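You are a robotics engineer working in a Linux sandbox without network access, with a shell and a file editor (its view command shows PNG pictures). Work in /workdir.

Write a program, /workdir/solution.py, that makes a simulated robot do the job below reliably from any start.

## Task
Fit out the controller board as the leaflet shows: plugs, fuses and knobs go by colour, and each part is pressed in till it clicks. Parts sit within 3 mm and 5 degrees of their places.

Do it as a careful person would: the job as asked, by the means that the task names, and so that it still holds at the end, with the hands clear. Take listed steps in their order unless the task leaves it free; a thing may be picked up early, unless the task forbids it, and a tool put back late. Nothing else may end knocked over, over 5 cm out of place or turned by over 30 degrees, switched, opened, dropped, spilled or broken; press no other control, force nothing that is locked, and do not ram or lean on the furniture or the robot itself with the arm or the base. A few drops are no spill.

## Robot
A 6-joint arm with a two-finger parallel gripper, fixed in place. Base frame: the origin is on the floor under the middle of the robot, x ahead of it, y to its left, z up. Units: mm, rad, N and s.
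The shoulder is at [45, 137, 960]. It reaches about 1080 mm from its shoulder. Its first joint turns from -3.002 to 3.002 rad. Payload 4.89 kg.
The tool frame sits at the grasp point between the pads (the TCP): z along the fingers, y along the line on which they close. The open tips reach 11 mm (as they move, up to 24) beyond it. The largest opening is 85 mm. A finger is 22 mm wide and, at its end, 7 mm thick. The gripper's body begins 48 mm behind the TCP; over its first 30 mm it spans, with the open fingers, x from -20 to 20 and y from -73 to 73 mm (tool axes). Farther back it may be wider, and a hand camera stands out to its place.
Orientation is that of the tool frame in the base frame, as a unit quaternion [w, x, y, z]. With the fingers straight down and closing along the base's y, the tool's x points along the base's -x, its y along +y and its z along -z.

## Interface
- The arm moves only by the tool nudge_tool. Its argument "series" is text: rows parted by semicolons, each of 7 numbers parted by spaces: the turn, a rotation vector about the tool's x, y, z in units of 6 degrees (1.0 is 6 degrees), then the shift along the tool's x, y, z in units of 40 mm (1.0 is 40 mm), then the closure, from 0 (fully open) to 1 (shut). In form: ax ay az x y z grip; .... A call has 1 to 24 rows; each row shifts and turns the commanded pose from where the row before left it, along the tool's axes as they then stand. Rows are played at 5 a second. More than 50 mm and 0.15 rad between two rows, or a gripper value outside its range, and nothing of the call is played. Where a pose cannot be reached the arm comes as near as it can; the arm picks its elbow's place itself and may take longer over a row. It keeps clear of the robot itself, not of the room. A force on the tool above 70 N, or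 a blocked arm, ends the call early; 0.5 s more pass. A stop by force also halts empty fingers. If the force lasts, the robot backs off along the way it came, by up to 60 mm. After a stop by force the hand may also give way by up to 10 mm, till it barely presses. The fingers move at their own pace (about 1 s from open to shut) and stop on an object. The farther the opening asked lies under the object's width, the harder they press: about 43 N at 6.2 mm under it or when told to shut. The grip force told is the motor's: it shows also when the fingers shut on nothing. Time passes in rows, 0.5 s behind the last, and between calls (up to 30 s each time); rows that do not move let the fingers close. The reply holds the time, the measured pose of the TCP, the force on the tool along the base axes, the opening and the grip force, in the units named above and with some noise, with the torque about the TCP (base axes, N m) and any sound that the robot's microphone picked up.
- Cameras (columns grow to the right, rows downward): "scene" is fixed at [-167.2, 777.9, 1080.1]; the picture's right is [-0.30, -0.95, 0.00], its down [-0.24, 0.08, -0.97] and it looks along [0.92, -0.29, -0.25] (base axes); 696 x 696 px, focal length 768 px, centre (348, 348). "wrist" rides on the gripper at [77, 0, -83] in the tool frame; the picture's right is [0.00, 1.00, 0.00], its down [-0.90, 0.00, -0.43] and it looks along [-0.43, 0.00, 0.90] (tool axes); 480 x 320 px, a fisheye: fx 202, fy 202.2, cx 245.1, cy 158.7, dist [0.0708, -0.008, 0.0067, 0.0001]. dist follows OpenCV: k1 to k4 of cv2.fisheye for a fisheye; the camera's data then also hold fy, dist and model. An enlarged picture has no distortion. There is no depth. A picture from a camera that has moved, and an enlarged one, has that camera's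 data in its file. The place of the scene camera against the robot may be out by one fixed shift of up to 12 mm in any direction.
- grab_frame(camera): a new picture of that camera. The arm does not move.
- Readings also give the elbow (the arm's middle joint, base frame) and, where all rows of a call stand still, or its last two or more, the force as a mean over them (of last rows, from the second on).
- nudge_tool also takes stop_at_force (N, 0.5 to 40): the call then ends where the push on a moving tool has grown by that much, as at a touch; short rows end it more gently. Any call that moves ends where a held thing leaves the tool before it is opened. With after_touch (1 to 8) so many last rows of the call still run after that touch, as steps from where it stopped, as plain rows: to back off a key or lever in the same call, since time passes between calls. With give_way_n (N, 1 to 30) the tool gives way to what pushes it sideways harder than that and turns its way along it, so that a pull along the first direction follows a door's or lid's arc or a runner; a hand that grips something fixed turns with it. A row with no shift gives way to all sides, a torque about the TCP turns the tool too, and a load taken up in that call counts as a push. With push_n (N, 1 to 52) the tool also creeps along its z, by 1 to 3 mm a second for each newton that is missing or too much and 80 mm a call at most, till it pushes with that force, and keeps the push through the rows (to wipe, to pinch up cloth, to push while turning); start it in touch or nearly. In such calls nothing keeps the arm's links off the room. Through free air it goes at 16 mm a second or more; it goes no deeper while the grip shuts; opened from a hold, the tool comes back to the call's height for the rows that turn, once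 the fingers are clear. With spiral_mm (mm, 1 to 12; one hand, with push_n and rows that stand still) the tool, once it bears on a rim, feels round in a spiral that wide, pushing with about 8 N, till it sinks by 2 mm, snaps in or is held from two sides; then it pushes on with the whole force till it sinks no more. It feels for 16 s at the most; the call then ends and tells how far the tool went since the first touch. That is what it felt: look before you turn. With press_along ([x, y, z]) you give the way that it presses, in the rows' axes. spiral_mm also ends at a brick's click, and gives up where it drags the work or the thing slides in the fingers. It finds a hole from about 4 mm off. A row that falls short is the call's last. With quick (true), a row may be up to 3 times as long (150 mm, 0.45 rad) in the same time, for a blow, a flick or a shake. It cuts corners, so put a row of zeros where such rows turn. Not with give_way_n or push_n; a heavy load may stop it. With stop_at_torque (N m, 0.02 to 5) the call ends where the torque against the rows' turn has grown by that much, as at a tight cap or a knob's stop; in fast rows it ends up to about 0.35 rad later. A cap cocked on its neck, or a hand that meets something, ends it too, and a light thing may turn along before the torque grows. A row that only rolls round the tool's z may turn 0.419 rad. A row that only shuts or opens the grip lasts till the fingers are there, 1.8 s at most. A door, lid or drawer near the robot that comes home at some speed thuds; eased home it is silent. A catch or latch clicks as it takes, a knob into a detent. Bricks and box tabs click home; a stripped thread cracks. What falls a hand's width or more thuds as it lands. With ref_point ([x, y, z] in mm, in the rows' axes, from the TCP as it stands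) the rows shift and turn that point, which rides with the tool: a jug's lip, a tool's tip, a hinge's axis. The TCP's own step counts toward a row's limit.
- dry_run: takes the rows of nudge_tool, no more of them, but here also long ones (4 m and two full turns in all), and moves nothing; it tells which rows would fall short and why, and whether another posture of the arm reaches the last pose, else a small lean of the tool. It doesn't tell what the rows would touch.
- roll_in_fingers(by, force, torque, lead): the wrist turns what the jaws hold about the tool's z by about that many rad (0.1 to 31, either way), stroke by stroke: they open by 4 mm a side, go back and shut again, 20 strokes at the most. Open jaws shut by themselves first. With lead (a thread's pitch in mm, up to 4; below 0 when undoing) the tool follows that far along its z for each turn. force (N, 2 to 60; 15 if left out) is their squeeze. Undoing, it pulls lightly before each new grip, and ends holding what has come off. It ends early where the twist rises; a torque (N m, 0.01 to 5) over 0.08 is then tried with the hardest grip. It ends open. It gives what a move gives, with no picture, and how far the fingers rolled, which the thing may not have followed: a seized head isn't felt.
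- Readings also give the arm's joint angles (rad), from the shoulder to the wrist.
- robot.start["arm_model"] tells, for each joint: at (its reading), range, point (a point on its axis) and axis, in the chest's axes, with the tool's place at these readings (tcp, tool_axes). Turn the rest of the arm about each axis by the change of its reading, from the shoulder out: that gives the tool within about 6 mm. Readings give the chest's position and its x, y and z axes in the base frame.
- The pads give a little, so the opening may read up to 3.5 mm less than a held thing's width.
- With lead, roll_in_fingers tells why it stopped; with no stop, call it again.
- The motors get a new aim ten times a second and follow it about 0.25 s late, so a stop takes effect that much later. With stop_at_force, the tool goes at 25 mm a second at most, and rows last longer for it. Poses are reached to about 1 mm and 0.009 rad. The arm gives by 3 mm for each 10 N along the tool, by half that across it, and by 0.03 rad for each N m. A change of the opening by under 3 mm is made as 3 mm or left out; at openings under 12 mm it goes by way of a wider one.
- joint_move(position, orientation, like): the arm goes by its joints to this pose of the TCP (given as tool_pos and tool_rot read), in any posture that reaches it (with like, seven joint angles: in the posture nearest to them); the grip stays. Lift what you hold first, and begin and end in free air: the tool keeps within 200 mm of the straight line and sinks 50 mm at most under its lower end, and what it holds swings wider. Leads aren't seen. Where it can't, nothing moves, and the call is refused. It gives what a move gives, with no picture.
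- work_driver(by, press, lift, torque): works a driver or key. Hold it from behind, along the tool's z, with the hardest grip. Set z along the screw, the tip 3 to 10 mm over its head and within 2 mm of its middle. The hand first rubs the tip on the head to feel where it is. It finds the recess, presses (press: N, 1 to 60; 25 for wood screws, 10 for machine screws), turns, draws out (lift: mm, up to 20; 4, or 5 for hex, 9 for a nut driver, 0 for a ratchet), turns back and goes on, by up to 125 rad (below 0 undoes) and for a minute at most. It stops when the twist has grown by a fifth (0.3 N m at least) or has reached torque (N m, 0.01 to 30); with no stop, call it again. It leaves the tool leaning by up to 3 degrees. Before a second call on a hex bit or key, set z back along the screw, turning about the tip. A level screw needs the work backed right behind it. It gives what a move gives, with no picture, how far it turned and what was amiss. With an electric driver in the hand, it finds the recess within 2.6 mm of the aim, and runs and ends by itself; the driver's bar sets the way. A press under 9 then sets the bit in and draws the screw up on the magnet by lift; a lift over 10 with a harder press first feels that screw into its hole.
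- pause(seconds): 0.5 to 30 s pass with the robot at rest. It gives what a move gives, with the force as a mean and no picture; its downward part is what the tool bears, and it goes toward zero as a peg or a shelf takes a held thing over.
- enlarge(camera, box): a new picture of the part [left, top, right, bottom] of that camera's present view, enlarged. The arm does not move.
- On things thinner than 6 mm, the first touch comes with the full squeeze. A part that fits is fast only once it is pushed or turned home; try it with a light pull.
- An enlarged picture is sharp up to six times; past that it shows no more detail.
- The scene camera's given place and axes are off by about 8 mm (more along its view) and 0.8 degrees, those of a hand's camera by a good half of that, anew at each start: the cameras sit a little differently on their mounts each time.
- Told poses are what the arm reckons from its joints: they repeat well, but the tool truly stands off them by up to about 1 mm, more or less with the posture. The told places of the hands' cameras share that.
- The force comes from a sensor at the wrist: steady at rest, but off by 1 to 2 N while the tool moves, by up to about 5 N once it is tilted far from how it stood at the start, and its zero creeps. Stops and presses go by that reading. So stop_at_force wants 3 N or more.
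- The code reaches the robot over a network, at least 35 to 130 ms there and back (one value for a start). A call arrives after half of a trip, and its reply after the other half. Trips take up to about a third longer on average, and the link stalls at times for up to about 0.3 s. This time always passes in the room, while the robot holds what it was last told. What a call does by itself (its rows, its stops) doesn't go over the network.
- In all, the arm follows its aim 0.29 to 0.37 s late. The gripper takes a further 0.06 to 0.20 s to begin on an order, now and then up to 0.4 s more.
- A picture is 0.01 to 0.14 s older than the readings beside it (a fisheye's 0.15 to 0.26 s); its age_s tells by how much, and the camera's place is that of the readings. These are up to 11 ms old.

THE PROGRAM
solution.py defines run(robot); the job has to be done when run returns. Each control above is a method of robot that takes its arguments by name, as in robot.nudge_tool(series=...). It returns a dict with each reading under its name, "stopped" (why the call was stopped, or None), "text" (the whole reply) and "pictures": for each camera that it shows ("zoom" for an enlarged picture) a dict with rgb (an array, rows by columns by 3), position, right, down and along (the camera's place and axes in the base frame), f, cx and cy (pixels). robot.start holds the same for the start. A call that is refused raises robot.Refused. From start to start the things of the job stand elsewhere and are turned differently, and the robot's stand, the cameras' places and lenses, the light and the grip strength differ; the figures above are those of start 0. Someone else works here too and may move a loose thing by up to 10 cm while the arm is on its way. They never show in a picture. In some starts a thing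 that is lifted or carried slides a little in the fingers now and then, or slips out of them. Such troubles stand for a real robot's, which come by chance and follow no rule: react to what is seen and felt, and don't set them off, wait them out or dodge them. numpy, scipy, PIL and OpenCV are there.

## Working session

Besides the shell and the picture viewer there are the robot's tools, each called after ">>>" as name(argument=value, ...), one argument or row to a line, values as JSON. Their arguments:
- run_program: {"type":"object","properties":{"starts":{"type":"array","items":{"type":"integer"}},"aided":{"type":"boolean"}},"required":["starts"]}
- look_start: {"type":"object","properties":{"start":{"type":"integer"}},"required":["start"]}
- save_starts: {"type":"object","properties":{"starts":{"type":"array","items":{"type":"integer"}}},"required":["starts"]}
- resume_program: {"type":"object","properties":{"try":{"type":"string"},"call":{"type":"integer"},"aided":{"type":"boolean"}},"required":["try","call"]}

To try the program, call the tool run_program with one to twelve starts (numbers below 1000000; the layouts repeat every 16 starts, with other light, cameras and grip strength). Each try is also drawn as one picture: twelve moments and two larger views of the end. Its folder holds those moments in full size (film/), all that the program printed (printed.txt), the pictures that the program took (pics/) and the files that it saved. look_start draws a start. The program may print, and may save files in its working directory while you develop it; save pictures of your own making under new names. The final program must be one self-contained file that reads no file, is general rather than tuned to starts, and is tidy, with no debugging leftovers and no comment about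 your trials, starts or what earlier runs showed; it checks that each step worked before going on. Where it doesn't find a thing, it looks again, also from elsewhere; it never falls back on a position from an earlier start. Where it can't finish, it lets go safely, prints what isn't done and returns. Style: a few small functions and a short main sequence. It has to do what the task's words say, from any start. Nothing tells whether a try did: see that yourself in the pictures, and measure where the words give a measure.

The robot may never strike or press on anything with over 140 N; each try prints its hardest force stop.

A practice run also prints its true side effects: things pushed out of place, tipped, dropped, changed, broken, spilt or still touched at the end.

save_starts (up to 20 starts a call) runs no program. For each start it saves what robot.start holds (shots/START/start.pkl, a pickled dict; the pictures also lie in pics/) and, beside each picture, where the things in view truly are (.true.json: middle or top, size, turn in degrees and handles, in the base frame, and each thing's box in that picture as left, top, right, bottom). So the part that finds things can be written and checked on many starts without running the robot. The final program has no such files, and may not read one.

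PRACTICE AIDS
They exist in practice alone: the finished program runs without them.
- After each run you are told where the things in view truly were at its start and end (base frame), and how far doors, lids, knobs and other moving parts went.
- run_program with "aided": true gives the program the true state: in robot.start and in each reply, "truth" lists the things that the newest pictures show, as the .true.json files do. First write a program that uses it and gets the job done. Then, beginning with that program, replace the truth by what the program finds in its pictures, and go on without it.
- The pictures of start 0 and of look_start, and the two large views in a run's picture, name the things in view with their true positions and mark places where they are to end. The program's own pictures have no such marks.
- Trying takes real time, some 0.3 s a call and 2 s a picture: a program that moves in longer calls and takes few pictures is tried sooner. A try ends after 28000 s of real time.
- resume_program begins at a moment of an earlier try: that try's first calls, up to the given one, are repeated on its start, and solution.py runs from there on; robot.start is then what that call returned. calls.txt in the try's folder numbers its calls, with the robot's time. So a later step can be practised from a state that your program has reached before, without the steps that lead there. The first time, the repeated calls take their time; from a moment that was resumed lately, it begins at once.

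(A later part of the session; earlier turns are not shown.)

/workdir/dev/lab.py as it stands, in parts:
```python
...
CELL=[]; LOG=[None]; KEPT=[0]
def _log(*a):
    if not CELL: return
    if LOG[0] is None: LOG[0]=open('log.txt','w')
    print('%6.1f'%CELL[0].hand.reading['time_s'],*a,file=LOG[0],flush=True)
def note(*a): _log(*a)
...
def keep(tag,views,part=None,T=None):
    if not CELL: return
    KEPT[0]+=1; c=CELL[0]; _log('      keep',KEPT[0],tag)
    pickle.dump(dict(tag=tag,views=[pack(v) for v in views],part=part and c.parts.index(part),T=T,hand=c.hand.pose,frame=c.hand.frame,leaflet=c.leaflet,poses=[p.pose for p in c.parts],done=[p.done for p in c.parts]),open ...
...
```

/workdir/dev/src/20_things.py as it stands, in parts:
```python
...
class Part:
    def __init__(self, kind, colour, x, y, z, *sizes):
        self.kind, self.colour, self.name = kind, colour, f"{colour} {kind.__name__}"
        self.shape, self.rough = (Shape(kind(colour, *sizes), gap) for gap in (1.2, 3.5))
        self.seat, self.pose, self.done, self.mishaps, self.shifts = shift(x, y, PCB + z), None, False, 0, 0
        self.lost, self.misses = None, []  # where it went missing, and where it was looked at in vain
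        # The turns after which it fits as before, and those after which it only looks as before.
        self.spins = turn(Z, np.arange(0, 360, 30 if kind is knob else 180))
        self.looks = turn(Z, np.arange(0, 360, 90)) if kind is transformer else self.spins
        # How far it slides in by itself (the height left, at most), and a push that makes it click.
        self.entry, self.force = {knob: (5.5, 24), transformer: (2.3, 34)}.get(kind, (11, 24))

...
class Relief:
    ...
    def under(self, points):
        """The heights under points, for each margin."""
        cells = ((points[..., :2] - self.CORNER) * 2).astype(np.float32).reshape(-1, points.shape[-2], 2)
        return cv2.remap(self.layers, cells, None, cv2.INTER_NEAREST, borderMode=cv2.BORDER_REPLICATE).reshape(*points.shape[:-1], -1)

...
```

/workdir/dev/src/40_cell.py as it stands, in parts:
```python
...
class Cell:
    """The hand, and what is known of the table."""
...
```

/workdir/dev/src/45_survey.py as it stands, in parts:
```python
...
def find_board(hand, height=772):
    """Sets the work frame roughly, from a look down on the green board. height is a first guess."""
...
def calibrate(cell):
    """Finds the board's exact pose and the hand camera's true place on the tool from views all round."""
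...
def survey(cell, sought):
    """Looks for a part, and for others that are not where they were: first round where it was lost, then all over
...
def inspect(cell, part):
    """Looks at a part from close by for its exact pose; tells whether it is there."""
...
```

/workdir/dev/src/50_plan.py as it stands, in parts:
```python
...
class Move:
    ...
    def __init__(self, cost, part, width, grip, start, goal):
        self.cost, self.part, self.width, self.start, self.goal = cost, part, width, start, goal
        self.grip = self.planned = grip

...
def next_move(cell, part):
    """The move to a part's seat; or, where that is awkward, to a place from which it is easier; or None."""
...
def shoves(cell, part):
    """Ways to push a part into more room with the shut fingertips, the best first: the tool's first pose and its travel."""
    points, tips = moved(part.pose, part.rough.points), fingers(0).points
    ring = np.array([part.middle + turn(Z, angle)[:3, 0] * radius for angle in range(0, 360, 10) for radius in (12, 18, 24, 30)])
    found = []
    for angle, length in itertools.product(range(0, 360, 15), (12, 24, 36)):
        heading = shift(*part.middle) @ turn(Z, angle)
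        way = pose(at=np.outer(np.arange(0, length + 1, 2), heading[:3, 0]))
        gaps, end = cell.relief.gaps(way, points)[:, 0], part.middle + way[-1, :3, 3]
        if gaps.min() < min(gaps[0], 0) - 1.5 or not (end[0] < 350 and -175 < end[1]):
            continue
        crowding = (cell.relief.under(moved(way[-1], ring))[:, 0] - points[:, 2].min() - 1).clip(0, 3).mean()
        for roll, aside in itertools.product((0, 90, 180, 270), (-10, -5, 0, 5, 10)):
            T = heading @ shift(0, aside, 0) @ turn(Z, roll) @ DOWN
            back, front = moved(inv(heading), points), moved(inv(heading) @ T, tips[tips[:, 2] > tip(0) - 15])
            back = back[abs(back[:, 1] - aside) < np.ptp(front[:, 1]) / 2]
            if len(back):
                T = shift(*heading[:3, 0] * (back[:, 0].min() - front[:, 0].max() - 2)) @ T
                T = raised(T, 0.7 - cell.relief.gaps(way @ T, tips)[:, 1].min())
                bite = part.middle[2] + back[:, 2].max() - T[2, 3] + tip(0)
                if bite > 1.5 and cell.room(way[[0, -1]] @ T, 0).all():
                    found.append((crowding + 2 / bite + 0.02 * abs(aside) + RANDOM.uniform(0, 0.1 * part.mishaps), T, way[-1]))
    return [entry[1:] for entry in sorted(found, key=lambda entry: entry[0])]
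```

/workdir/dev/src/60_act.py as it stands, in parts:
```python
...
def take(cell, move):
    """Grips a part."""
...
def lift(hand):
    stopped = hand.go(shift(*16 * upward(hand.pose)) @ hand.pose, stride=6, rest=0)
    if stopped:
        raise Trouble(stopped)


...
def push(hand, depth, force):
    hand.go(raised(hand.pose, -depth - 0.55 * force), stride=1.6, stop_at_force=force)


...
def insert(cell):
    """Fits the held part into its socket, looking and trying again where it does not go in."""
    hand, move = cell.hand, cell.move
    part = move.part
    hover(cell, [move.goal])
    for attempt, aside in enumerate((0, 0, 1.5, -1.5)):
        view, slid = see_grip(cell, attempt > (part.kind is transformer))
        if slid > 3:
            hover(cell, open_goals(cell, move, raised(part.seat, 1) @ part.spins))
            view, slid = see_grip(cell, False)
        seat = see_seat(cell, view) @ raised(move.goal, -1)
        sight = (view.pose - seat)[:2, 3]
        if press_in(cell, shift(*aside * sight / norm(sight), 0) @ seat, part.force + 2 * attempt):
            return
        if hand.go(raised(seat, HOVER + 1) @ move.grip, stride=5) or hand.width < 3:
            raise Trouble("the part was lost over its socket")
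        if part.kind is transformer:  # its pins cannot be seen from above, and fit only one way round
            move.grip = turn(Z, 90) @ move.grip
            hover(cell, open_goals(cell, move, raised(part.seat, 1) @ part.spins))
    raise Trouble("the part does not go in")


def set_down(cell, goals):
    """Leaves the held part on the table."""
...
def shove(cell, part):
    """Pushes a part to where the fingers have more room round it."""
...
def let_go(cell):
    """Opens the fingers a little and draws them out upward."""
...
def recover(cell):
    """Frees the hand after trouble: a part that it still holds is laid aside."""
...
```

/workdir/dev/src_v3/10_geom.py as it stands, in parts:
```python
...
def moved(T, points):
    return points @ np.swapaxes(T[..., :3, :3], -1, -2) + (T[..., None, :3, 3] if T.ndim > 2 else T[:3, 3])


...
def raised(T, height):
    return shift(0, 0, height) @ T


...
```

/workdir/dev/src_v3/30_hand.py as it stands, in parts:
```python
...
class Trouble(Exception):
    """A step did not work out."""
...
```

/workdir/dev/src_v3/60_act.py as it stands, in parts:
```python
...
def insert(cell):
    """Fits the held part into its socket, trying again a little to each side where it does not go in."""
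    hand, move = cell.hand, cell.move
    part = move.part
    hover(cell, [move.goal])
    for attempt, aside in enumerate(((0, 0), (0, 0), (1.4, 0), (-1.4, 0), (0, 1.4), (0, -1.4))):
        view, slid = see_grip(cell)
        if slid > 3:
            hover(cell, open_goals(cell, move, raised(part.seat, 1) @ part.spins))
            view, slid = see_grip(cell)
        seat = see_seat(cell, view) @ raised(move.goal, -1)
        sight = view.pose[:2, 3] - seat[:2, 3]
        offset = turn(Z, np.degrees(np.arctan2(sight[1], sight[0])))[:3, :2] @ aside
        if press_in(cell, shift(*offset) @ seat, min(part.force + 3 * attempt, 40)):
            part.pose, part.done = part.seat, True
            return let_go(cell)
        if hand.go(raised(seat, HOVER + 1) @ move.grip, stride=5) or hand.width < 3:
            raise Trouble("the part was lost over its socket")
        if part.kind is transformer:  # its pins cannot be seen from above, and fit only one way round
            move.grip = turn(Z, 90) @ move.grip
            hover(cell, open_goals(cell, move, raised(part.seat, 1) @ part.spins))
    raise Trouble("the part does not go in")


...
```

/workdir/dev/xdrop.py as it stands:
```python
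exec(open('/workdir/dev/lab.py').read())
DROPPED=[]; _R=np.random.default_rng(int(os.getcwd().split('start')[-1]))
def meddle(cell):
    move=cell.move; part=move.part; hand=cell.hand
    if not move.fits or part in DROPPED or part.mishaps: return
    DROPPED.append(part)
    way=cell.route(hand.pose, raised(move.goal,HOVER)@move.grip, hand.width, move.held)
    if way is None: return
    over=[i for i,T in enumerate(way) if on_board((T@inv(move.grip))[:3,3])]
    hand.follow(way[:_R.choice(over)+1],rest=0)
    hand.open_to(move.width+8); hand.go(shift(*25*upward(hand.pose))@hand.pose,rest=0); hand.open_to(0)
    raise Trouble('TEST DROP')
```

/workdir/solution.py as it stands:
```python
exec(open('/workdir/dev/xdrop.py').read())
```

```bash
cd /workdir/dev; cp -r src src_v4
python3 - <<'E'
import re
def sub(f,a,b):
    s=open('src/'+f).read(); assert s.count(a)==1,(f,a,s.count(a)); open('src/'+f,'w').write(s.replace(a,b))
sub('20_things.py',"{knob: (5.5, 24), transformer: (2.3, 34)}.get(kind, (11, 24))","{knob: (5.5, 26), transformer: (2.3, 35), fuse: (11, 24)}.get(kind, (11, 28))")
sub('60_act.py',"part.force + 2 * attempt)","min(part.force + 3 * attempt, 40))")
sub('50_plan.py',"itertools.product(range(0, 360, 15), (12, 24, 36))","itertools.product(range(0, 360, 15), (12, 24, 36, 60))")
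sub('50_plan.py',"""        crowding = (cell.relief.under(moved(way[-1], ring))[:, 0] - points[:, 2].min() - 1).clip(0, 3).mean()
""","""        crowding = (cell.relief.under(moved(way[-1], ring))[:, 0] - points[:, 2].min() - 1).clip(0, 3).mean()
        crowding += max(end[1] - 60, 0) / 60 + (end[1] > 60) * max(end[0] + 130, 0) / 100  # the leaflet cramps the hand
""")
E
cat > src/90_run.py <<'E'
# ---------------------------------------------------------------- the job

def orient(cell):
    """Finds the board, or finds it again."""
    old = cell.hand.frame
    if not (cell.surveys and calibrate(cell)):
        find_board(cell.hand)
        if not (calibrate(cell) or calibrate(cell)):
            raise Trouble("the board does not look as it should")
    if cell.surveys:
        cell.leaflet = inv(cell.hand.frame) @ old @ cell.leaflet
    cell.astray = False
    cell.map()


def advance(cell, part):
    """Takes the next step with a part: finds it, fits it, or makes that easier."""
    if cell.astray:
        orient(cell)
    if part.pose is None or not inspect(cell, part):
        return survey(cell, part)
    move, sunk = next_move(cell, part), part.sunk
    note("move", part.name, move and (round(float(move.cost), 2), bool(move.fits), move.width, move.goal[:3, 3].round(), [round(np.degrees(np.arccos(-(T @ move.grip)[2, 2]))) for T in (move.start, move.goal)], round(float((move.goal @ move.grip)[2, 0]), 1)))  # dev
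    if move is None or move.cost > 2.3 and part.mishaps % 2:
        part.mishaps += 1
        return shove(cell, part)
    take(cell, move)
    if sunk:
        push(cell.hand, 2, part.force)
    else:
        lift(cell.hand)
        meddle(cell)  # dev
        insert(cell) if move.fits else set_down(cell, [move.goal])
    if sunk or move.fits:
        part.pose, part.done = part.seat, True
    let_go(cell)


def fit(cell, part):
    """Goes on with a part until it is in, or cannot be found, or will not go."""
    unseen = 0
    for _ in range(24):
        if part.done or unseen > 4:
            return
        try:
            advance(cell, part)
        except (Trouble, cell.hand.robot.Refused) as trouble:
            print(f"{part.name}: {trouble}")
            note("TROUBLE", part.name, trouble)  # dev
            part.mishaps += 1
            recover(cell)
        unseen = unseen + 1 if part.pose is None else 0


def run(robot):
    cell = Cell(robot)
    CELL.append(cell)  # dev
    for part in 2 * cell.parts:  # a part that would not go gets a second turn at the end
        fit(cell, part)
        if cell.astray:
            break
    cell.hand.go(raised(cell.hand.pose, 100))
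    left = [part.name for part in cell.parts if not part.done]
    print("Not fitted: " + ", ".join(left) if left else "All parts are fitted.")
    print(cell.hand.reading["time_s"], time.process_time(), [part.mishaps for part in cell.parts], cell.surveys)  # dev
E
cat > build.py <<'E'
import glob,re
out=[]
for f in sorted(glob.glob('/workdir/dev/src/*.py')):
    out.append(''.join(l for l in open(f) if not l.rstrip().endswith('# dev')).strip('\n'))
s='\n\n\n'.join(out)+'\n'
compile(s,'solution.py','exec')
open('/workdir/solution.py','w').write(s)
print(len(s.splitlines()),'lines; longest',max(map(len,s.splitlines())))
E
cat > src/00_doc.py <<'E'
"""Fits out the controller board: plugs, transformer, relays, cards, fuses and knobs, in the leaflet's order.

The board and the parts are found by laying their outlines over the hand camera's pictures. Each part is looked at
from close by, gripped so that the fingers have room at both ends of the move, looked at again in the fingers over
its socket, and pressed in until it clicks. A part that has moved or was dropped is searched for and taken afresh.
"""
E
python3 build.py; python3 -m pyflakes /workdir/solution.py 2>&1 | head; grep -n "note\|keep(\|trace\|meddle\|CELL\b" /workdir/solution.py | head; ls /workdir/start0/pics
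```

```text
1287 lines; longest 156
python3.13: No module named pyflakes
000_scene.json
000_scene.png
000_wrist.json
000_wrist.png
```

View /workdir/start0/pics/000_scene.png

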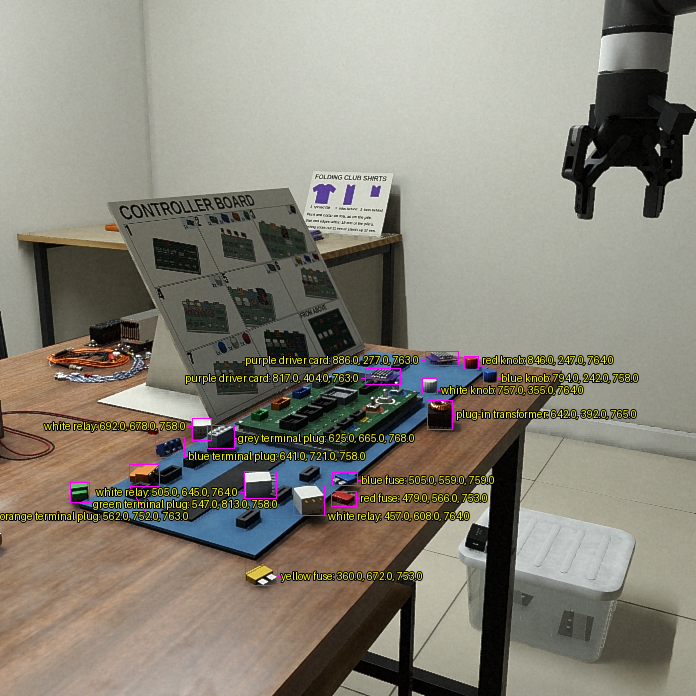

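>>> run_program(
  starts=[214,215,216,217,218,219,220,221],
)

```text
start 214: the program ran to its end; ended at 1417 s after 653 calls; force stops 0; side effects: none; picture: runs/021_start214/film.png
truly, at the start (base frame, mm): green terminal plug middle [452.0, 906.0, 757.0], turned 60.0 degrees; orange terminal plug middle [477.0, 863.0, 757.0], turned -143.0 degrees; blue terminal plug middle [488.0, 731.0, 768.0], turned -45.0 degrees; grey terminal plug middle [545.0, 735.0, 762.0], turned 120.0 degrees; white relay middle [306.0, 662.0, 761.0], turned 160.0 degrees; white relay middle [457.0, 667.0, 767.0], turned 116.0 degrees; white relay middle [345.0, 621.0, 758.0], turned -116.0 degrees; red fuse middle [380.0, 663.0, 767.0], turned -45.0 degrees; blue fuse middle [401.0, 598.0, 759.0], turned -164.0 degrees; yellow fuse middle [296.0, 749.0, 753.0], turned 8.0 degrees; plug-in transformer middle [744.0, 465.0, 773.0], turned 150.0 degrees; purple driver card middle [737.0, 347.0, 763.0], turned 150.0 degrees; purple driver card middle [814.0, 352.0, 763.0], turned 134.0 degrees; red knob middle [755.0, 296.0, 764.0], turned -48.0 degrees; white knob middle [621.0, 351.0, 760.0], turned -25.0 degrees; blue knob middle [701.0, 397.0, 764.0], turned -82.0 degrees
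truly, at the end (base frame, mm): green terminal plug middle [563.0, 647.0, 784.0], turned 135.0 degrees; orange terminal plug middle [595.0, 615.0, 784.0], turned 135.0 degrees; blue terminal plug middle [631.0, 580.0, 784.0], turned -45.0 degrees; grey terminal plug middle [669.0, 541.0, 784.0], turned 135.0 degrees; white relay middle [551.0, 590.0, 787.0], turned 135.0 degrees; white relay middle [576.0, 565.0, 787.0], turned 135.0 degrees; white relay middle [525.0, 616.0, 787.0], turned 135.0 degrees; red fuse middle [486.0, 582.0, 783.0], turned 135.0 degrees; blue fuse middle [508.0, 559.0, 783.0], turned 136.0 degrees; yellow fuse middle [531.0, 536.0, 783.0], turned 136.0 degrees; plug-in transformer middle [604.0, 537.0, 787.0], turned 135.0 degrees; purple driver card middle [629.0, 487.0, 792.0], turned 135.0 degrees; purple driver card middle [655.0, 513.0, 792.0], turned 135.0 degrees; red knob middle [556.0, 508.0, 786.0], turned -55.0 degrees; white knob middle [582.0, 483.0, 786.0], turned -180.0 degrees; blue knob middle [607.0, 457.0, 786.0], turned -90.0 degrees
grey plug: there is no way there
All parts are fitted.

start 215: the program ran to its end; ended at 1243 s after 563 calls; force stops 0; side effects: none; picture: runs/021_start215/film.png
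truly, at the start (base frame, mm): green terminal plug middle [537.0, 673.0, 763.0], turned -33.0 degrees; orange terminal plug middle [598.0, 621.0, 768.0], turned -45.0 degrees; blue terminal plug middle [678.0, 619.0, 757.0], turned -102.0 degrees; grey terminal plug middle [660.0, 559.0, 768.0], turned -45.0 degrees; white relay middle [608.0, 372.0, 762.0], turned 114.0 degrees; white relay middle [570.0, 527.0, 767.0], turned -152.0 degrees; white relay middle [730.0, 573.0, 758.0], turned -24.0 degrees; red fuse middle [527.0, 467.0, 759.0], turned 177.0 degrees; blue fuse middle [560.0, 411.0, 753.0], turned 125.0 degrees; yellow fuse middle [423.0, 590.0, 753.0], turned 52.0 degrees; plug-in transformer middle [919.0, 324.0, 772.0], turned 39.0 degrees; purple driver card middle [963.0, 206.0, 763.0], turned 33.0 degrees; purple driver card middle [1014.0, 229.0, 760.0], turned -28.0 degrees; red knob middle [898.0, 155.0, 764.0], turned -81.0 degrees; white knob middle [751.0, 221.0, 758.0], turned 34.0 degrees; blue knob middle [869.0, 241.0, 764.0], turned -140.0 degrees
truly, at the end (base frame, mm): green terminal plug middle [704.0, 506.0, 784.0], turned 135.0 degrees; orange terminal plug middle [737.0, 473.0, 784.0], turned -45.0 degrees; blue terminal plug middle [772.0, 438.0, 784.0], turned 135.0 degrees; grey terminal plug middle [810.0, 400.0, 784.0], turned -45.0 degrees; white relay middle [692.0, 449.0, 787.0], turned 135.0 degrees; white relay middle [717.0, 423.0, 787.0], turned 135.0 degrees; white relay middle [666.0, 474.0, 787.0], turned 135.0 degrees; red fuse middle [627.0, 440.0, 783.0], turned 135.0 degrees; blue fuse middle [650.0, 418.0, 783.0], turned 135.0 degrees; yellow fuse middle [672.0, 395.0, 783.0], turned 135.0 degrees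; plug-in transformer middle [745.0, 396.0, 787.0], turned -45.0 degrees; purple driver card middle [796.0, 372.0, 792.0], turned 136.0 degrees; purple driver card middle [771.0, 346.0, 792.0], turned 136.0 degrees; red knob middle [698.0, 367.0, 786.0], turned -108.0 degrees; white knob middle [723.0, 341.0, 786.0], turned -10.0 degrees; blue knob middle [749.0, 316.0, 786.0], turned -120.0 degrees
copper transformer: there is no way there
white relay: the part has moved
All parts are fitted.

start 216: the program ran to its end; ended at 1101 s after 508 calls; force stops 0; side effects: none; picture: runs/021_start216/film.png
truly, at the start (base frame, mm): green terminal plug middle [570.0, 771.0, 757.0], turned 155.0 degrees; orange terminal plug middle [521.0, 705.0, 757.0], turned -131.0 degrees; blue terminal plug middle [523.0, 625.0, 768.0], turned -45.0 degrees; grey terminal plug middle [570.0, 610.0, 763.0], turned -62.0 degrees; white relay middle [454.0, 590.0, 767.0], turned -34.0 degrees; white relay middle [403.0, 707.0, 761.0], turned 117.0 degrees; white relay middle [379.0, 680.0, 762.0], turned -32.0 degrees; red fuse middle [416.0, 557.0, 767.0], turned -45.0 degrees; blue fuse middle [402.0, 501.0, 755.0], turned -77.0 degrees; yellow fuse middle [352.0, 629.0, 759.0], turned -49.0 degrees; plug-in transformer middle [830.0, 202.0, 767.0], turned -157.0 degrees; purple driver card middle [669.0, 236.0, 760.0], turned 129.0 degrees; purple driver card middle [614.0, 287.0, 760.0], turned -98.0 degrees; red knob middle [757.0, 201.0, 764.0], turned -39.0 degrees; white knob middle [693.0, 290.0, 764.0], turned -45.0 degrees; blue knob middle [732.0, 251.0, 764.0], turned -45.0 degrees
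truly, at the end (base frame, mm): green terminal plug middle [598.0, 541.0, 784.0], turned 134.0 degrees; orange terminal plug middle [630.0, 509.0, 784.0], turned 135.0 degrees; blue terminal plug middle [666.0, 473.0, 784.0], turned -45.0 degrees; grey terminal plug middle [704.0, 435.0, 784.0], turned 135.0 degrees; white relay middle [611.0, 458.0, 787.0], turned 134.0 degrees; white relay middle [560.0, 509.0, 787.0], turned 136.0 degrees; white relay middle [586.0, 484.0, 787.0], turned 136.0 degrees; red fuse middle [521.0, 475.0, 783.0], turned 135.0 degrees; blue fuse middle [543.0, 453.0, 783.0], turned 135.0 degrees; yellow fuse middle [566.0, 430.0, 783.0], turned 135.0 degrees; plug-in transformer middle [639.0, 431.0, 787.0], turned 135.0 degrees; purple driver card middle [664.0, 382.0, 792.0], turned 135.0 degrees; purple driver card middle [690.0, 407.0, 792.0], turned 135.0 degrees; red knob middle [592.0, 402.0, 786.0], turned -45.0 degrees; white knob middle [617.0, 376.0, 786.0], turned -37.0 degrees; blue knob middle [642.0, 351.0, 786.0], turned -39.0 degrees
yellow fuse: there is no way there
All parts are fitted.

start 217: the program ran to its end; ended at 1390 s after 621 calls; force stops 0; side effects: none; picture: runs/021_start217/film.png
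truly, at the start (base frame, mm): green terminal plug middle [499.0, 923.0, 757.0], turned -146.0 degrees; orange terminal plug middle [542.0, 820.0, 760.0], turned 73.0 degrees; blue terminal plug middle [590.0, 748.0, 763.0], turned 87.0 degrees; grey terminal plug middle [590.0, 700.0, 768.0], turned -45.0 degrees; white relay middle [485.0, 718.0, 767.0], turned 153.0 degrees; white relay middle [375.0, 727.0, 764.0], turned 8.0 degrees; white relay middle [389.0, 663.0, 763.0], turned -135.0 degrees; red fuse middle [458.0, 708.0, 759.0], turned -48.0 degrees; blue fuse middle [445.0, 596.0, 753.0], turned 26.0 degrees; yellow fuse middle [419.0, 738.0, 759.0], turned 97.0 degrees; plug-in transformer middle [902.0, 322.0, 764.0], turned 63.0 degrees; purple driver card middle [828.0, 502.0, 764.0], turned -58.0 degrees; purple driver card middle [745.0, 360.0, 763.0], turned -179.0 degrees; red knob middle [827.0, 349.0, 764.0], turned -143.0 degrees; white knob middle [667.0, 369.0, 760.0], turned -51.0 degrees; blue knob middle [712.0, 325.0, 758.0], turned -172.0 degrees
truly, at the end (base frame, mm): green terminal plug middle [634.0, 647.0, 784.0], turned 136.0 degrees; orange terminal plug middle [666.0, 615.0, 784.0], turned 135.0 degrees; blue terminal plug middle [702.0, 579.0, 784.0], turned 135.0 degrees; grey terminal plug middle [740.0, 541.0, 784.0], turned -45.0 degrees; white relay middle [647.0, 565.0, 787.0], turned 135.0 degrees; white relay middle [596.0, 616.0, 787.0], turned 135.0 degrees; white relay middle [622.0, 590.0, 787.0], turned 135.0 degrees; red fuse middle [557.0, 581.0, 783.0], turned 135.0 degrees; blue fuse middle [579.0, 559.0, 783.0], turned 137.0 degrees; yellow fuse middle [602.0, 537.0, 783.0], turned 135.0 degrees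; plug-in transformer middle [675.0, 537.0, 787.0], turned 135.0 degrees; purple driver card middle [700.0, 488.0, 792.0], turned 134.0 degrees; purple driver card middle [726.0, 513.0, 792.0], turned 135.0 degrees; red knob middle [627.0, 508.0, 786.0], turned -140.0 degrees; white knob middle [653.0, 483.0, 786.0], turned -94.0 degrees; blue knob middle [678.0, 457.0, 786.0], turned 129.0 degrees
All parts are fitted.

start 218: the program ran to its end; ended at 1104 s after 516 calls; force stops 0; side effects: none; picture: runs/021_start218/film.png
truly, at the start (base frame, mm): green terminal plug middle [544.0, 758.0, 757.0], turned -101.0 degrees; orange terminal plug middle [577.0, 703.0, 762.0], turned 178.0 degrees; blue terminal plug middle [559.0, 660.0, 768.0], turned -45.0 degrees; grey terminal plug middle [608.0, 668.0, 763.0], turned 83.0 degrees; white relay middle [461.0, 626.0, 766.0], turned 128.0 degrees; white relay middle [527.0, 555.0, 764.0], turned -52.0 degrees; white relay middle [460.0, 570.0, 764.0], turned -76.0 degrees; red fuse middle [409.0, 594.0, 759.0], turned 71.0 degrees; blue fuse middle [494.0, 475.0, 753.0], turned -20.0 degrees; yellow fuse middle [412.0, 631.0, 767.0], turned -45.0 degrees; plug-in transformer middle [887.0, 281.0, 770.0], turned 116.0 degrees; purple driver card middle [702.0, 341.0, 763.0], turned -141.0 degrees; purple driver card middle [822.0, 180.0, 760.0], turned 167.0 degrees; red knob middle [814.0, 268.0, 764.0], turned 65.0 degrees; white knob middle [777.0, 312.0, 764.0], turned 85.0 degrees; blue knob middle [754.0, 238.0, 764.0], turned 134.0 degrees
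truly, at the end (base frame, mm): green terminal plug middle [633.0, 577.0, 784.0], turned 135.0 degrees; orange terminal plug middle [666.0, 544.0, 784.0], turned 135.0 degrees; blue terminal plug middle [701.0, 509.0, 784.0], turned -45.0 degrees; grey terminal plug middle [740.0, 470.0, 784.0], turned 135.0 degrees; white relay middle [647.0, 494.0, 787.0], turned 135.0 degrees; white relay middle [596.0, 545.0, 787.0], turned 135.0 degrees; white relay middle [621.0, 519.0, 787.0], turned 136.0 degrees; red fuse middle [557.0, 511.0, 783.0], turned 135.0 degrees; blue fuse middle [579.0, 488.0, 783.0], turned 135.0 degrees; yellow fuse middle [602.0, 465.0, 783.0], turned 135.0 degrees; plug-in transformer middle [674.0, 466.0, 787.0], turned 135.0 degrees; purple driver card middle [725.0, 442.0, 792.0], turned 135.0 degrees; purple driver card middle [700.0, 417.0, 792.0], turned 135.0 degrees; red knob middle [627.0, 437.0, 786.0], turned 58.0 degrees; white knob middle [652.0, 412.0, 786.0], turned 62.0 degrees; blue knob middle [678.0, 386.0, 786.0], turned 122.0 degrees
All parts are fitted.

start 219: the program ran to its end; ended at 1411 s after 623 calls; force stops 0; side effects: none; picture: runs/021_start219/film.png
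truly, at the start (base frame, mm): green terminal plug middle [532.0, 687.0, 768.0], turned -45.0 degrees; orange terminal plug middle [576.0, 680.0, 763.0], turned 92.0 degrees; blue terminal plug middle [594.0, 625.0, 768.0], turned -45.0 degrees; grey terminal plug middle [649.0, 648.0, 757.0], turned -74.0 degrees; white relay middle [488.0, 677.0, 767.0], turned 163.0 degrees; white relay middle [510.0, 573.0, 764.0], turned 128.0 degrees; white relay middle [487.0, 602.0, 765.0], turned -42.0 degrees; red fuse middle [478.0, 491.0, 753.0], turned -69.0 degrees; blue fuse middle [518.0, 450.0, 753.0], turned 177.0 degrees; yellow fuse middle [428.0, 618.0, 759.0], turned -70.0 degrees; plug-in transformer middle [588.0, 374.0, 764.0], turned 46.0 degrees; purple driver card middle [829.0, 359.0, 766.0], turned 157.0 degrees; purple driver card middle [954.0, 248.0, 761.0], turned -98.0 degrees; red knob middle [841.0, 212.0, 764.0], turned -45.0 degrees; white knob middle [732.0, 230.0, 758.0], turned 84.0 degrees; blue knob middle [800.0, 226.0, 764.0], turned 111.0 degrees
truly, at the end (base frame, mm): green terminal plug middle [669.0, 541.0, 784.0], turned -45.0 degrees; orange terminal plug middle [701.0, 509.0, 784.0], turned 135.0 degrees; blue terminal plug middle [737.0, 473.0, 784.0], turned -45.0 degrees; grey terminal plug middle [775.0, 435.0, 784.0], turned 135.0 degrees; white relay middle [682.0, 459.0, 787.0], turned 135.0 degrees; white relay middle [631.0, 510.0, 787.0], turned 135.0 degrees; white relay middle [657.0, 484.0, 787.0], turned 135.0 degrees; red fuse middle [592.0, 476.0, 783.0], turned 135.0 degrees; blue fuse middle [614.0, 453.0, 783.0], turned 136.0 degrees; yellow fuse middle [637.0, 430.0, 783.0], turned 136.0 degrees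; plug-in transformer middle [710.0, 431.0, 787.0], turned -45.0 degrees; purple driver card middle [761.0, 407.0, 792.0], turned 135.0 degrees; purple driver card middle [735.0, 381.0, 792.0], turned 135.0 degrees; red knob middle [662.0, 402.0, 786.0], turned -43.0 degrees; white knob middle [688.0, 377.0, 786.0], turned 51.0 degrees; blue knob middle [713.0, 351.0, 786.0], turned 100.0 degrees
All parts are fitted.

start 220: the program ran to its end; ended at 978 s after 461 calls; force stops 0; side effects: none; picture: runs/021_start220/film.png
truly, at the start (base frame, mm): green terminal plug middle [477.0, 673.0, 763.0], turned 24.0 degrees; orange terminal plug middle [590.0, 696.0, 757.0], turned 29.0 degrees; blue terminal plug middle [558.0, 590.0, 768.0], turned -45.0 degrees; grey terminal plug middle [613.0, 616.0, 757.0], turned 2.0 degrees; white relay middle [416.0, 611.0, 766.0], turned 21.0 degrees; white relay middle [537.0, 489.0, 766.0], turned -100.0 degrees; white relay middle [445.0, 503.0, 764.0], turned -119.0 degrees; red fuse middle [487.0, 525.0, 759.0], turned 116.0 degrees; blue fuse middle [490.0, 483.0, 767.0], turned -45.0 degrees; yellow fuse middle [371.0, 561.0, 759.0], turned -29.0 degrees; plug-in transformer middle [777.0, 305.0, 770.0], turned -170.0 degrees; purple driver card middle [849.0, 306.0, 765.0], turned -120.0 degrees; purple driver card middle [597.0, 309.0, 760.0], turned 158.0 degrees; red knob middle [835.0, 169.0, 764.0], turned -155.0 degrees; white knob middle [793.0, 239.0, 764.0], turned -98.0 degrees; blue knob middle [751.0, 160.0, 762.0], turned 177.0 degrees
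truly, at the end (base frame, mm): green terminal plug middle [633.0, 506.0, 784.0], turned 136.0 degrees; orange terminal plug middle [666.0, 473.0, 784.0], turned 135.0 degrees; blue terminal plug middle [701.0, 438.0, 784.0], turned -45.0 degrees; grey terminal plug middle [739.0, 400.0, 784.0], turned 135.0 degrees; white relay middle [595.0, 474.0, 787.0], turned 135.0 degrees; white relay middle [621.0, 449.0, 787.0], turned 135.0 degrees; white relay middle [646.0, 423.0, 787.0], turned 135.0 degrees; red fuse middle [556.0, 440.0, 783.0], turned 134.0 degrees; blue fuse middle [579.0, 417.0, 783.0], turned -45.0 degrees; yellow fuse middle [601.0, 395.0, 783.0], turned 135.0 degrees; plug-in transformer middle [674.0, 396.0, 787.0], turned 135.0 degrees; purple driver card middle [700.0, 346.0, 792.0], turned 136.0 degrees; purple driver card middle [725.0, 371.0, 792.0], turned 135.0 degrees; red knob middle [627.0, 367.0, 786.0], turned -137.0 degrees; white knob middle [652.0, 341.0, 786.0], turned -103.0 degrees; blue knob middle [678.0, 316.0, 786.0], turned 150.0 degrees
All parts are fitted.

start 221: the program ran to its end; ended at 1237 s after 566 calls; force stops 0; side effects: none; picture: runs/021_start221/film.png
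truly, at the start (base frame, mm): green terminal plug middle [473.0, 700.0, 760.0], turned -53.0 degrees; orange terminal plug middle [573.0, 644.0, 760.0], turned 22.0 degrees; blue terminal plug middle [558.0, 590.0, 768.0], turned -45.0 degrees; grey terminal plug middle [612.0, 588.0, 763.0], turned -151.0 degrees; white relay middle [482.0, 582.0, 767.0], turned 111.0 degrees; white relay middle [492.0, 505.0, 764.0], turned -133.0 degrees; white relay middle [471.0, 452.0, 764.0], turned 146.0 degrees; red fuse middle [389.0, 505.0, 753.0], turned 75.0 degrees; blue fuse middle [511.0, 461.0, 759.0], turned 45.0 degrees; yellow fuse middle [367.0, 557.0, 759.0], turned 119.0 degrees; plug-in transformer middle [866.0, 174.0, 767.0], turned -139.0 degrees; purple driver card middle [834.0, 133.0, 761.0], turned -97.0 degrees; purple driver card middle [789.0, 328.0, 766.0], turned -149.0 degrees; red knob middle [798.0, 196.0, 764.0], turned -94.0 degrees; white knob middle [649.0, 253.0, 758.0], turned -103.0 degrees; blue knob middle [701.0, 196.0, 758.0], turned 107.0 degrees
truly, at the end (base frame, mm): green terminal plug middle [633.0, 506.0, 784.0], turned -45.0 degrees; orange terminal plug middle [666.0, 473.0, 784.0], turned 135.0 degrees; blue terminal plug middle [701.0, 438.0, 784.0], turned -45.0 degrees; grey terminal plug middle [739.0, 400.0, 784.0], turned 135.0 degrees; white relay middle [646.0, 423.0, 787.0], turned 135.0 degrees; white relay middle [621.0, 449.0, 787.0], turned 135.0 degrees; white relay middle [596.0, 474.0, 787.0], turned 135.0 degrees; red fuse middle [556.0, 440.0, 783.0], turned 135.0 degrees; blue fuse middle [579.0, 417.0, 783.0], turned 135.0 degrees; yellow fuse middle [601.0, 395.0, 783.0], turned 137.0 degrees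; plug-in transformer middle [674.0, 396.0, 787.0], turned -45.0 degrees; purple driver card middle [700.0, 346.0, 792.0], turned -45.0 degrees; purple driver card middle [725.0, 372.0, 792.0], turned 135.0 degrees; red knob middle [627.0, 367.0, 786.0], turned -75.0 degrees; white knob middle [652.0, 341.0, 786.0], turned -160.0 degrees; blue knob middle [678.0, 316.0, 786.0], turned 47.0 degrees
green plug: stopped in row 9: the held thing left the tool; the commanded pose is now the measured one
copper transformer: stopped in row 4: the held thing left the tool; the commanded pose is now the measured one
All parts are fitted.
```

View /workdir/runs/021_start221/film.png

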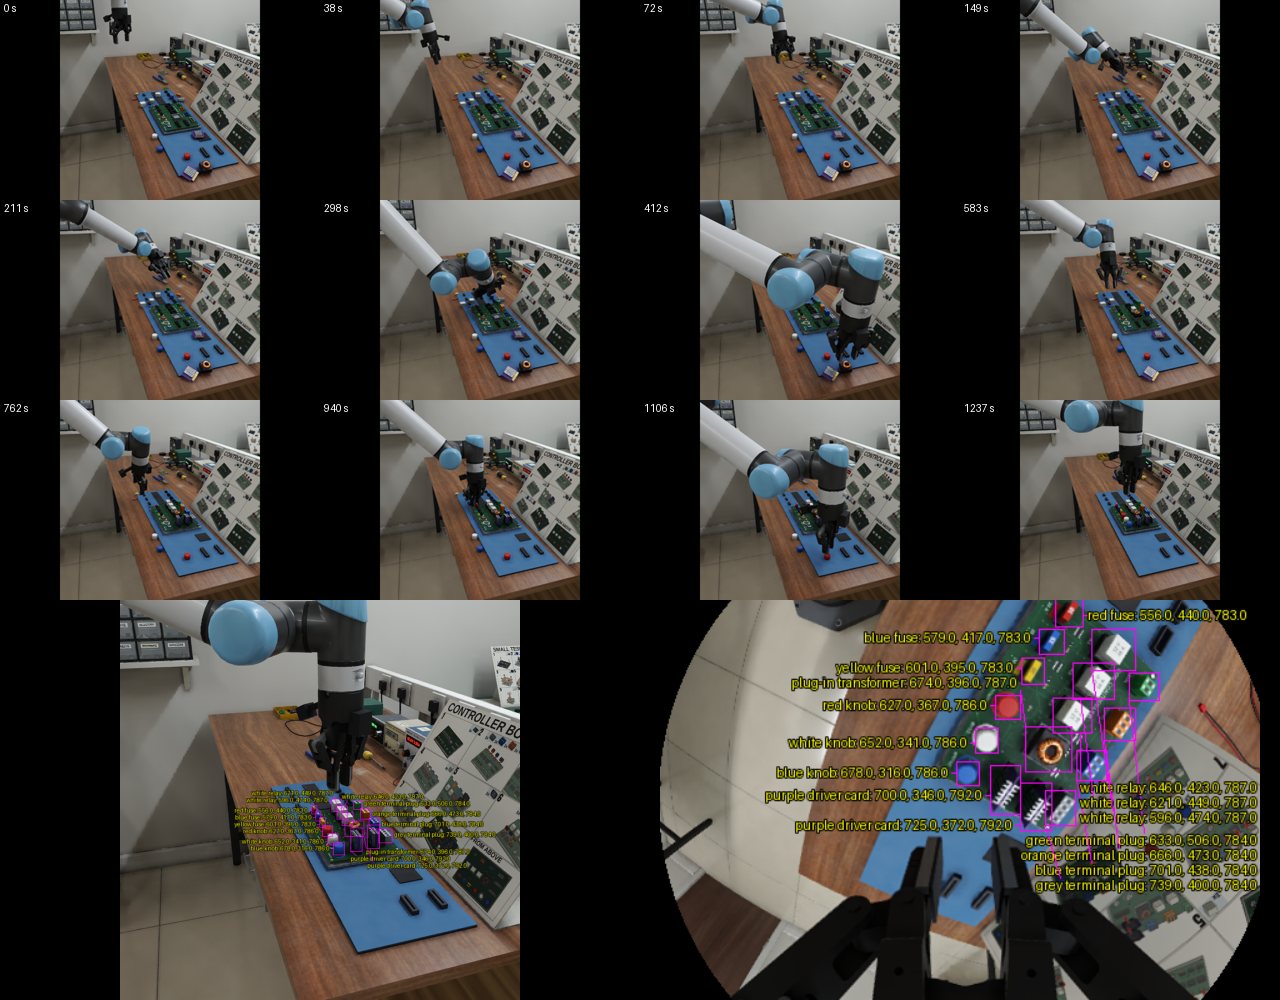

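```bash
cd /workdir/runs/021_start214; ls; ls film; ls pics | wc -l; head -5 calls.txt | cut -c1-250; du -sh /workdir/runs; df -h /workdir | tail -1
```

```text
calls.txt
film
film.png
pics
printed.txt
solution.py
00_0s.png
01_36s.png
02_72s.png
03_166s.png
04_240s.png
05_334s.png
06_467s.png
07_647s.png
08_845s.png
09_1048s.png
10_1228s.png
11_1417s.png
330
1 0.5 s grab_frame
2 3.0 s nudge_tool
3 3.0 s enlarge
4 6.0 s nudge_tool
5 6.0 s enlarge
5.7G	/workdir/runs
/dev/vda        252G  7.1G   75G   9% /
```

```bash
cd /workdir; cp solution.py dev/solution_021.py; cat >> dev/lab.py <<'E'
import traceback
_Trouble_init=Trouble.__init__
def _ti(self,*a):
    Exception.__init__(self,*a); _log('   raised at',' < '.join(f.name for f in traceback.extract_stack()[-2:-7:-1]))
    if CELL and 'no way' in str(a[0]): keep('noway',[])
Trouble.__init__=_ti
E
echo "exec(open('/workdir/dev/lab.py').read())" > solution.py
```

```text
(no output)
```

>>> run_program(
  starts=[214,215,216],
)

```text
start 214: the program ran to its end; ended at 1422 s after 652 calls; force stops 0; side effects: none; picture: runs/022_start214/film.png
truly, at the start (base frame, mm): green terminal plug middle [452.0, 906.0, 757.0], turned 60.0 degrees; orange terminal plug middle [477.0, 863.0, 757.0], turned -143.0 degrees; blue terminal plug middle [488.0, 731.0, 768.0], turned -45.0 degrees; grey terminal plug middle [545.0, 735.0, 762.0], turned 120.0 degrees; white relay middle [306.0, 662.0, 761.0], turned 160.0 degrees; white relay middle [457.0, 667.0, 767.0], turned 116.0 degrees; white relay middle [345.0, 621.0, 758.0], turned -116.0 degrees; red fuse middle [380.0, 663.0, 767.0], turned -45.0 degrees; blue fuse middle [401.0, 598.0, 759.0], turned -164.0 degrees; yellow fuse middle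 [296.0, 749.0, 753.0], turned 8.0 degrees; plug-in transformer middle [744.0, 465.0, 773.0], turned 150.0 degrees; purple driver card middle [737.0, 347.0, 763.0], turned 150.0 degrees; purple driver card middle [814.0, 352.0, 763.0], turned 134.0 degrees; red knob middle [755.0, 296.0, 764.0], turned -48.0 degrees; white knob middle [621.0, 351.0, 760.0], turned -25.0 degrees; blue knob middle [701.0, 397.0, 764.0], turned -82.0 degrees
truly, at the end (base frame, mm): green terminal plug middle [563.0, 648.0, 784.0], turned 135.0 degrees; orange terminal plug middle [595.0, 615.0, 784.0], turned 135.0 degrees; blue terminal plug middle [631.0, 580.0, 784.0], turned -45.0 degrees; grey terminal plug middle [669.0, 541.0, 784.0], turned 135.0 degrees; white relay middle [551.0, 590.0, 787.0], turned 135.0 degrees; white relay middle [576.0, 565.0, 787.0], turned 135.0 degrees; white relay middle [525.0, 616.0, 787.0], turned 134.0 degrees; red fuse middle [486.0, 582.0, 783.0], turned 135.0 degrees; blue fuse middle [508.0, 559.0, 783.0], turned 137.0 degrees; yellow fuse middle [531.0, 536.0, 783.0], turned 137.0 degrees; plug-in transformer middle [604.0, 537.0, 787.0], turned 135.0 degrees; purple driver card middle [629.0, 488.0, 792.0], turned 135.0 degrees; purple driver card middle [655.0, 513.0, 792.0], turned 135.0 degrees; red knob middle [556.0, 508.0, 786.0], turned -61.0 degrees; white knob middle [582.0, 483.0, 786.0], turned 178.0 degrees; blue knob middle [607.0, 457.0, 786.0], turned -134.0 degrees
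grey plug: there is no way there
All parts are fitted.
1421.6 101.574789468 [0, 0, 0, 1, 0, 0, 0, 0, 0, 0, 0, 0, 0, 0, 0, 0] 1

start 215: the program ran to its end; ended at 1133 s after 509 calls; force stops 0; side effects: none; picture: runs/022_start215/film.png
truly, at the start (base frame, mm): green terminal plug middle [537.0, 673.0, 763.0], turned -33.0 degrees; orange terminal plug middle [598.0, 621.0, 768.0], turned -45.0 degrees; blue terminal plug middle [678.0, 619.0, 757.0], turned -102.0 degrees; grey terminal plug middle [660.0, 559.0, 768.0], turned -45.0 degrees; white relay middle [608.0, 372.0, 762.0], turned 114.0 degrees; white relay middle [570.0, 527.0, 767.0], turned -152.0 degrees; white relay middle [730.0, 573.0, 758.0], turned -24.0 degrees; red fuse middle [527.0, 467.0, 759.0], turned 177.0 degrees; blue fuse middle [560.0, 411.0, 753.0], turned 125.0 degrees; yellow fuse middle [423.0, 590.0, 753.0], turned 52.0 degrees; plug-in transformer middle [919.0, 324.0, 772.0], turned 39.0 degrees; purple driver card middle [963.0, 206.0, 763.0], turned 33.0 degrees; purple driver card middle [1014.0, 229.0, 760.0], turned -28.0 degrees; red knob middle [898.0, 155.0, 764.0], turned -81.0 degrees; white knob middle [751.0, 221.0, 758.0], turned 34.0 degrees; blue knob middle [869.0, 241.0, 764.0], turned -140.0 degrees
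truly, at the end (base frame, mm): green terminal plug middle [704.0, 506.0, 784.0], turned 136.0 degrees; orange terminal plug middle [737.0, 474.0, 784.0], turned -45.0 degrees; blue terminal plug middle [772.0, 438.0, 784.0], turned 135.0 degrees; grey terminal plug middle [810.0, 400.0, 784.0], turned -45.0 degrees; white relay middle [717.0, 423.0, 787.0], turned 135.0 degrees; white relay middle [692.0, 449.0, 787.0], turned 135.0 degrees; white relay middle [667.0, 474.0, 787.0], turned 136.0 degrees; red fuse middle [627.0, 441.0, 783.0], turned 135.0 degrees; blue fuse middle [649.0, 418.0, 783.0], turned 136.0 degrees; yellow fuse middle [672.0, 395.0, 783.0], turned 135.0 degrees; plug-in transformer middle [745.0, 396.0, 787.0], turned -45.0 degrees; purple driver card middle [796.0, 372.0, 792.0], turned 134.0 degrees; purple driver card middle [770.0, 347.0, 792.0], turned 135.0 degrees; red knob middle [698.0, 367.0, 786.0], turned -104.0 degrees; white knob middle [723.0, 341.0, 786.0], turned -31.0 degrees; blue knob middle [749.0, 316.0, 786.0], turned -129.0 degrees
All parts are fitted.
1132.8 88.190550133 [0, 0, 0, 0, 0, 0, 0, 0, 0, 0, 0, 0, 0, 0, 0, 0] 1

start 216: the program ran to its end; ended at 1256 s after 583 calls; force stops 0; side effects: none; picture: runs/022_start216/film.png
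truly, at the start (base frame, mm): green terminal plug middle [570.0, 771.0, 757.0], turned 155.0 degrees; orange terminal plug middle [521.0, 705.0, 757.0], turned -131.0 degrees; blue terminal plug middle [523.0, 625.0, 768.0], turned -45.0 degrees; grey terminal plug middle [570.0, 610.0, 763.0], turned -62.0 degrees; white relay middle [454.0, 590.0, 767.0], turned -34.0 degrees; white relay middle [403.0, 707.0, 761.0], turned 117.0 degrees; white relay middle [379.0, 680.0, 762.0], turned -32.0 degrees; red fuse middle [416.0, 557.0, 767.0], turned -45.0 degrees; blue fuse middle [402.0, 501.0, 755.0], turned -77.0 degrees; yellow fuse middle [352.0, 629.0, 759.0], turned -49.0 degrees; plug-in transformer middle [830.0, 202.0, 767.0], turned -157.0 degrees; purple driver card middle [669.0, 236.0, 760.0], turned 129.0 degrees; purple driver card middle [614.0, 287.0, 760.0], turned -98.0 degrees; red knob middle [757.0, 201.0, 764.0], turned -39.0 degrees; white knob middle [693.0, 290.0, 764.0], turned -45.0 degrees; blue knob middle [732.0, 251.0, 764.0], turned -45.0 degrees
truly, at the end (base frame, mm): green terminal plug middle [598.0, 541.0, 784.0], turned 135.0 degrees; orange terminal plug middle [631.0, 508.0, 784.0], turned 135.0 degrees; blue terminal plug middle [666.0, 473.0, 784.0], turned -45.0 degrees; grey terminal plug middle [704.0, 435.0, 784.0], turned 136.0 degrees; white relay middle [611.0, 458.0, 787.0], turned 135.0 degrees; white relay middle [560.0, 509.0, 787.0], turned 136.0 degrees; white relay middle [586.0, 484.0, 787.0], turned 136.0 degrees; red fuse middle [521.0, 475.0, 783.0], turned 135.0 degrees; blue fuse middle [543.0, 453.0, 783.0], turned 135.0 degrees; yellow fuse middle [566.0, 430.0, 783.0], turned 135.0 degrees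; plug-in transformer middle [639.0, 431.0, 787.0], turned 135.0 degrees; purple driver card middle [665.0, 381.0, 792.0], turned 135.0 degrees; purple driver card middle [690.0, 407.0, 792.0], turned 136.0 degrees; red knob middle [592.0, 402.0, 786.0], turned -35.0 degrees; white knob middle [617.0, 376.0, 786.0], turned -46.0 degrees; blue knob middle [643.0, 351.0, 786.0], turned -46.0 degrees
white relay: the part has moved
yellow fuse: the part does not go in
All parts are fitted.
1255.5 91.786552397 [0, 0, 0, 0, 0, 0, 1, 0, 0, 0, 0, 0, 1, 0, 0, 0] 2
```

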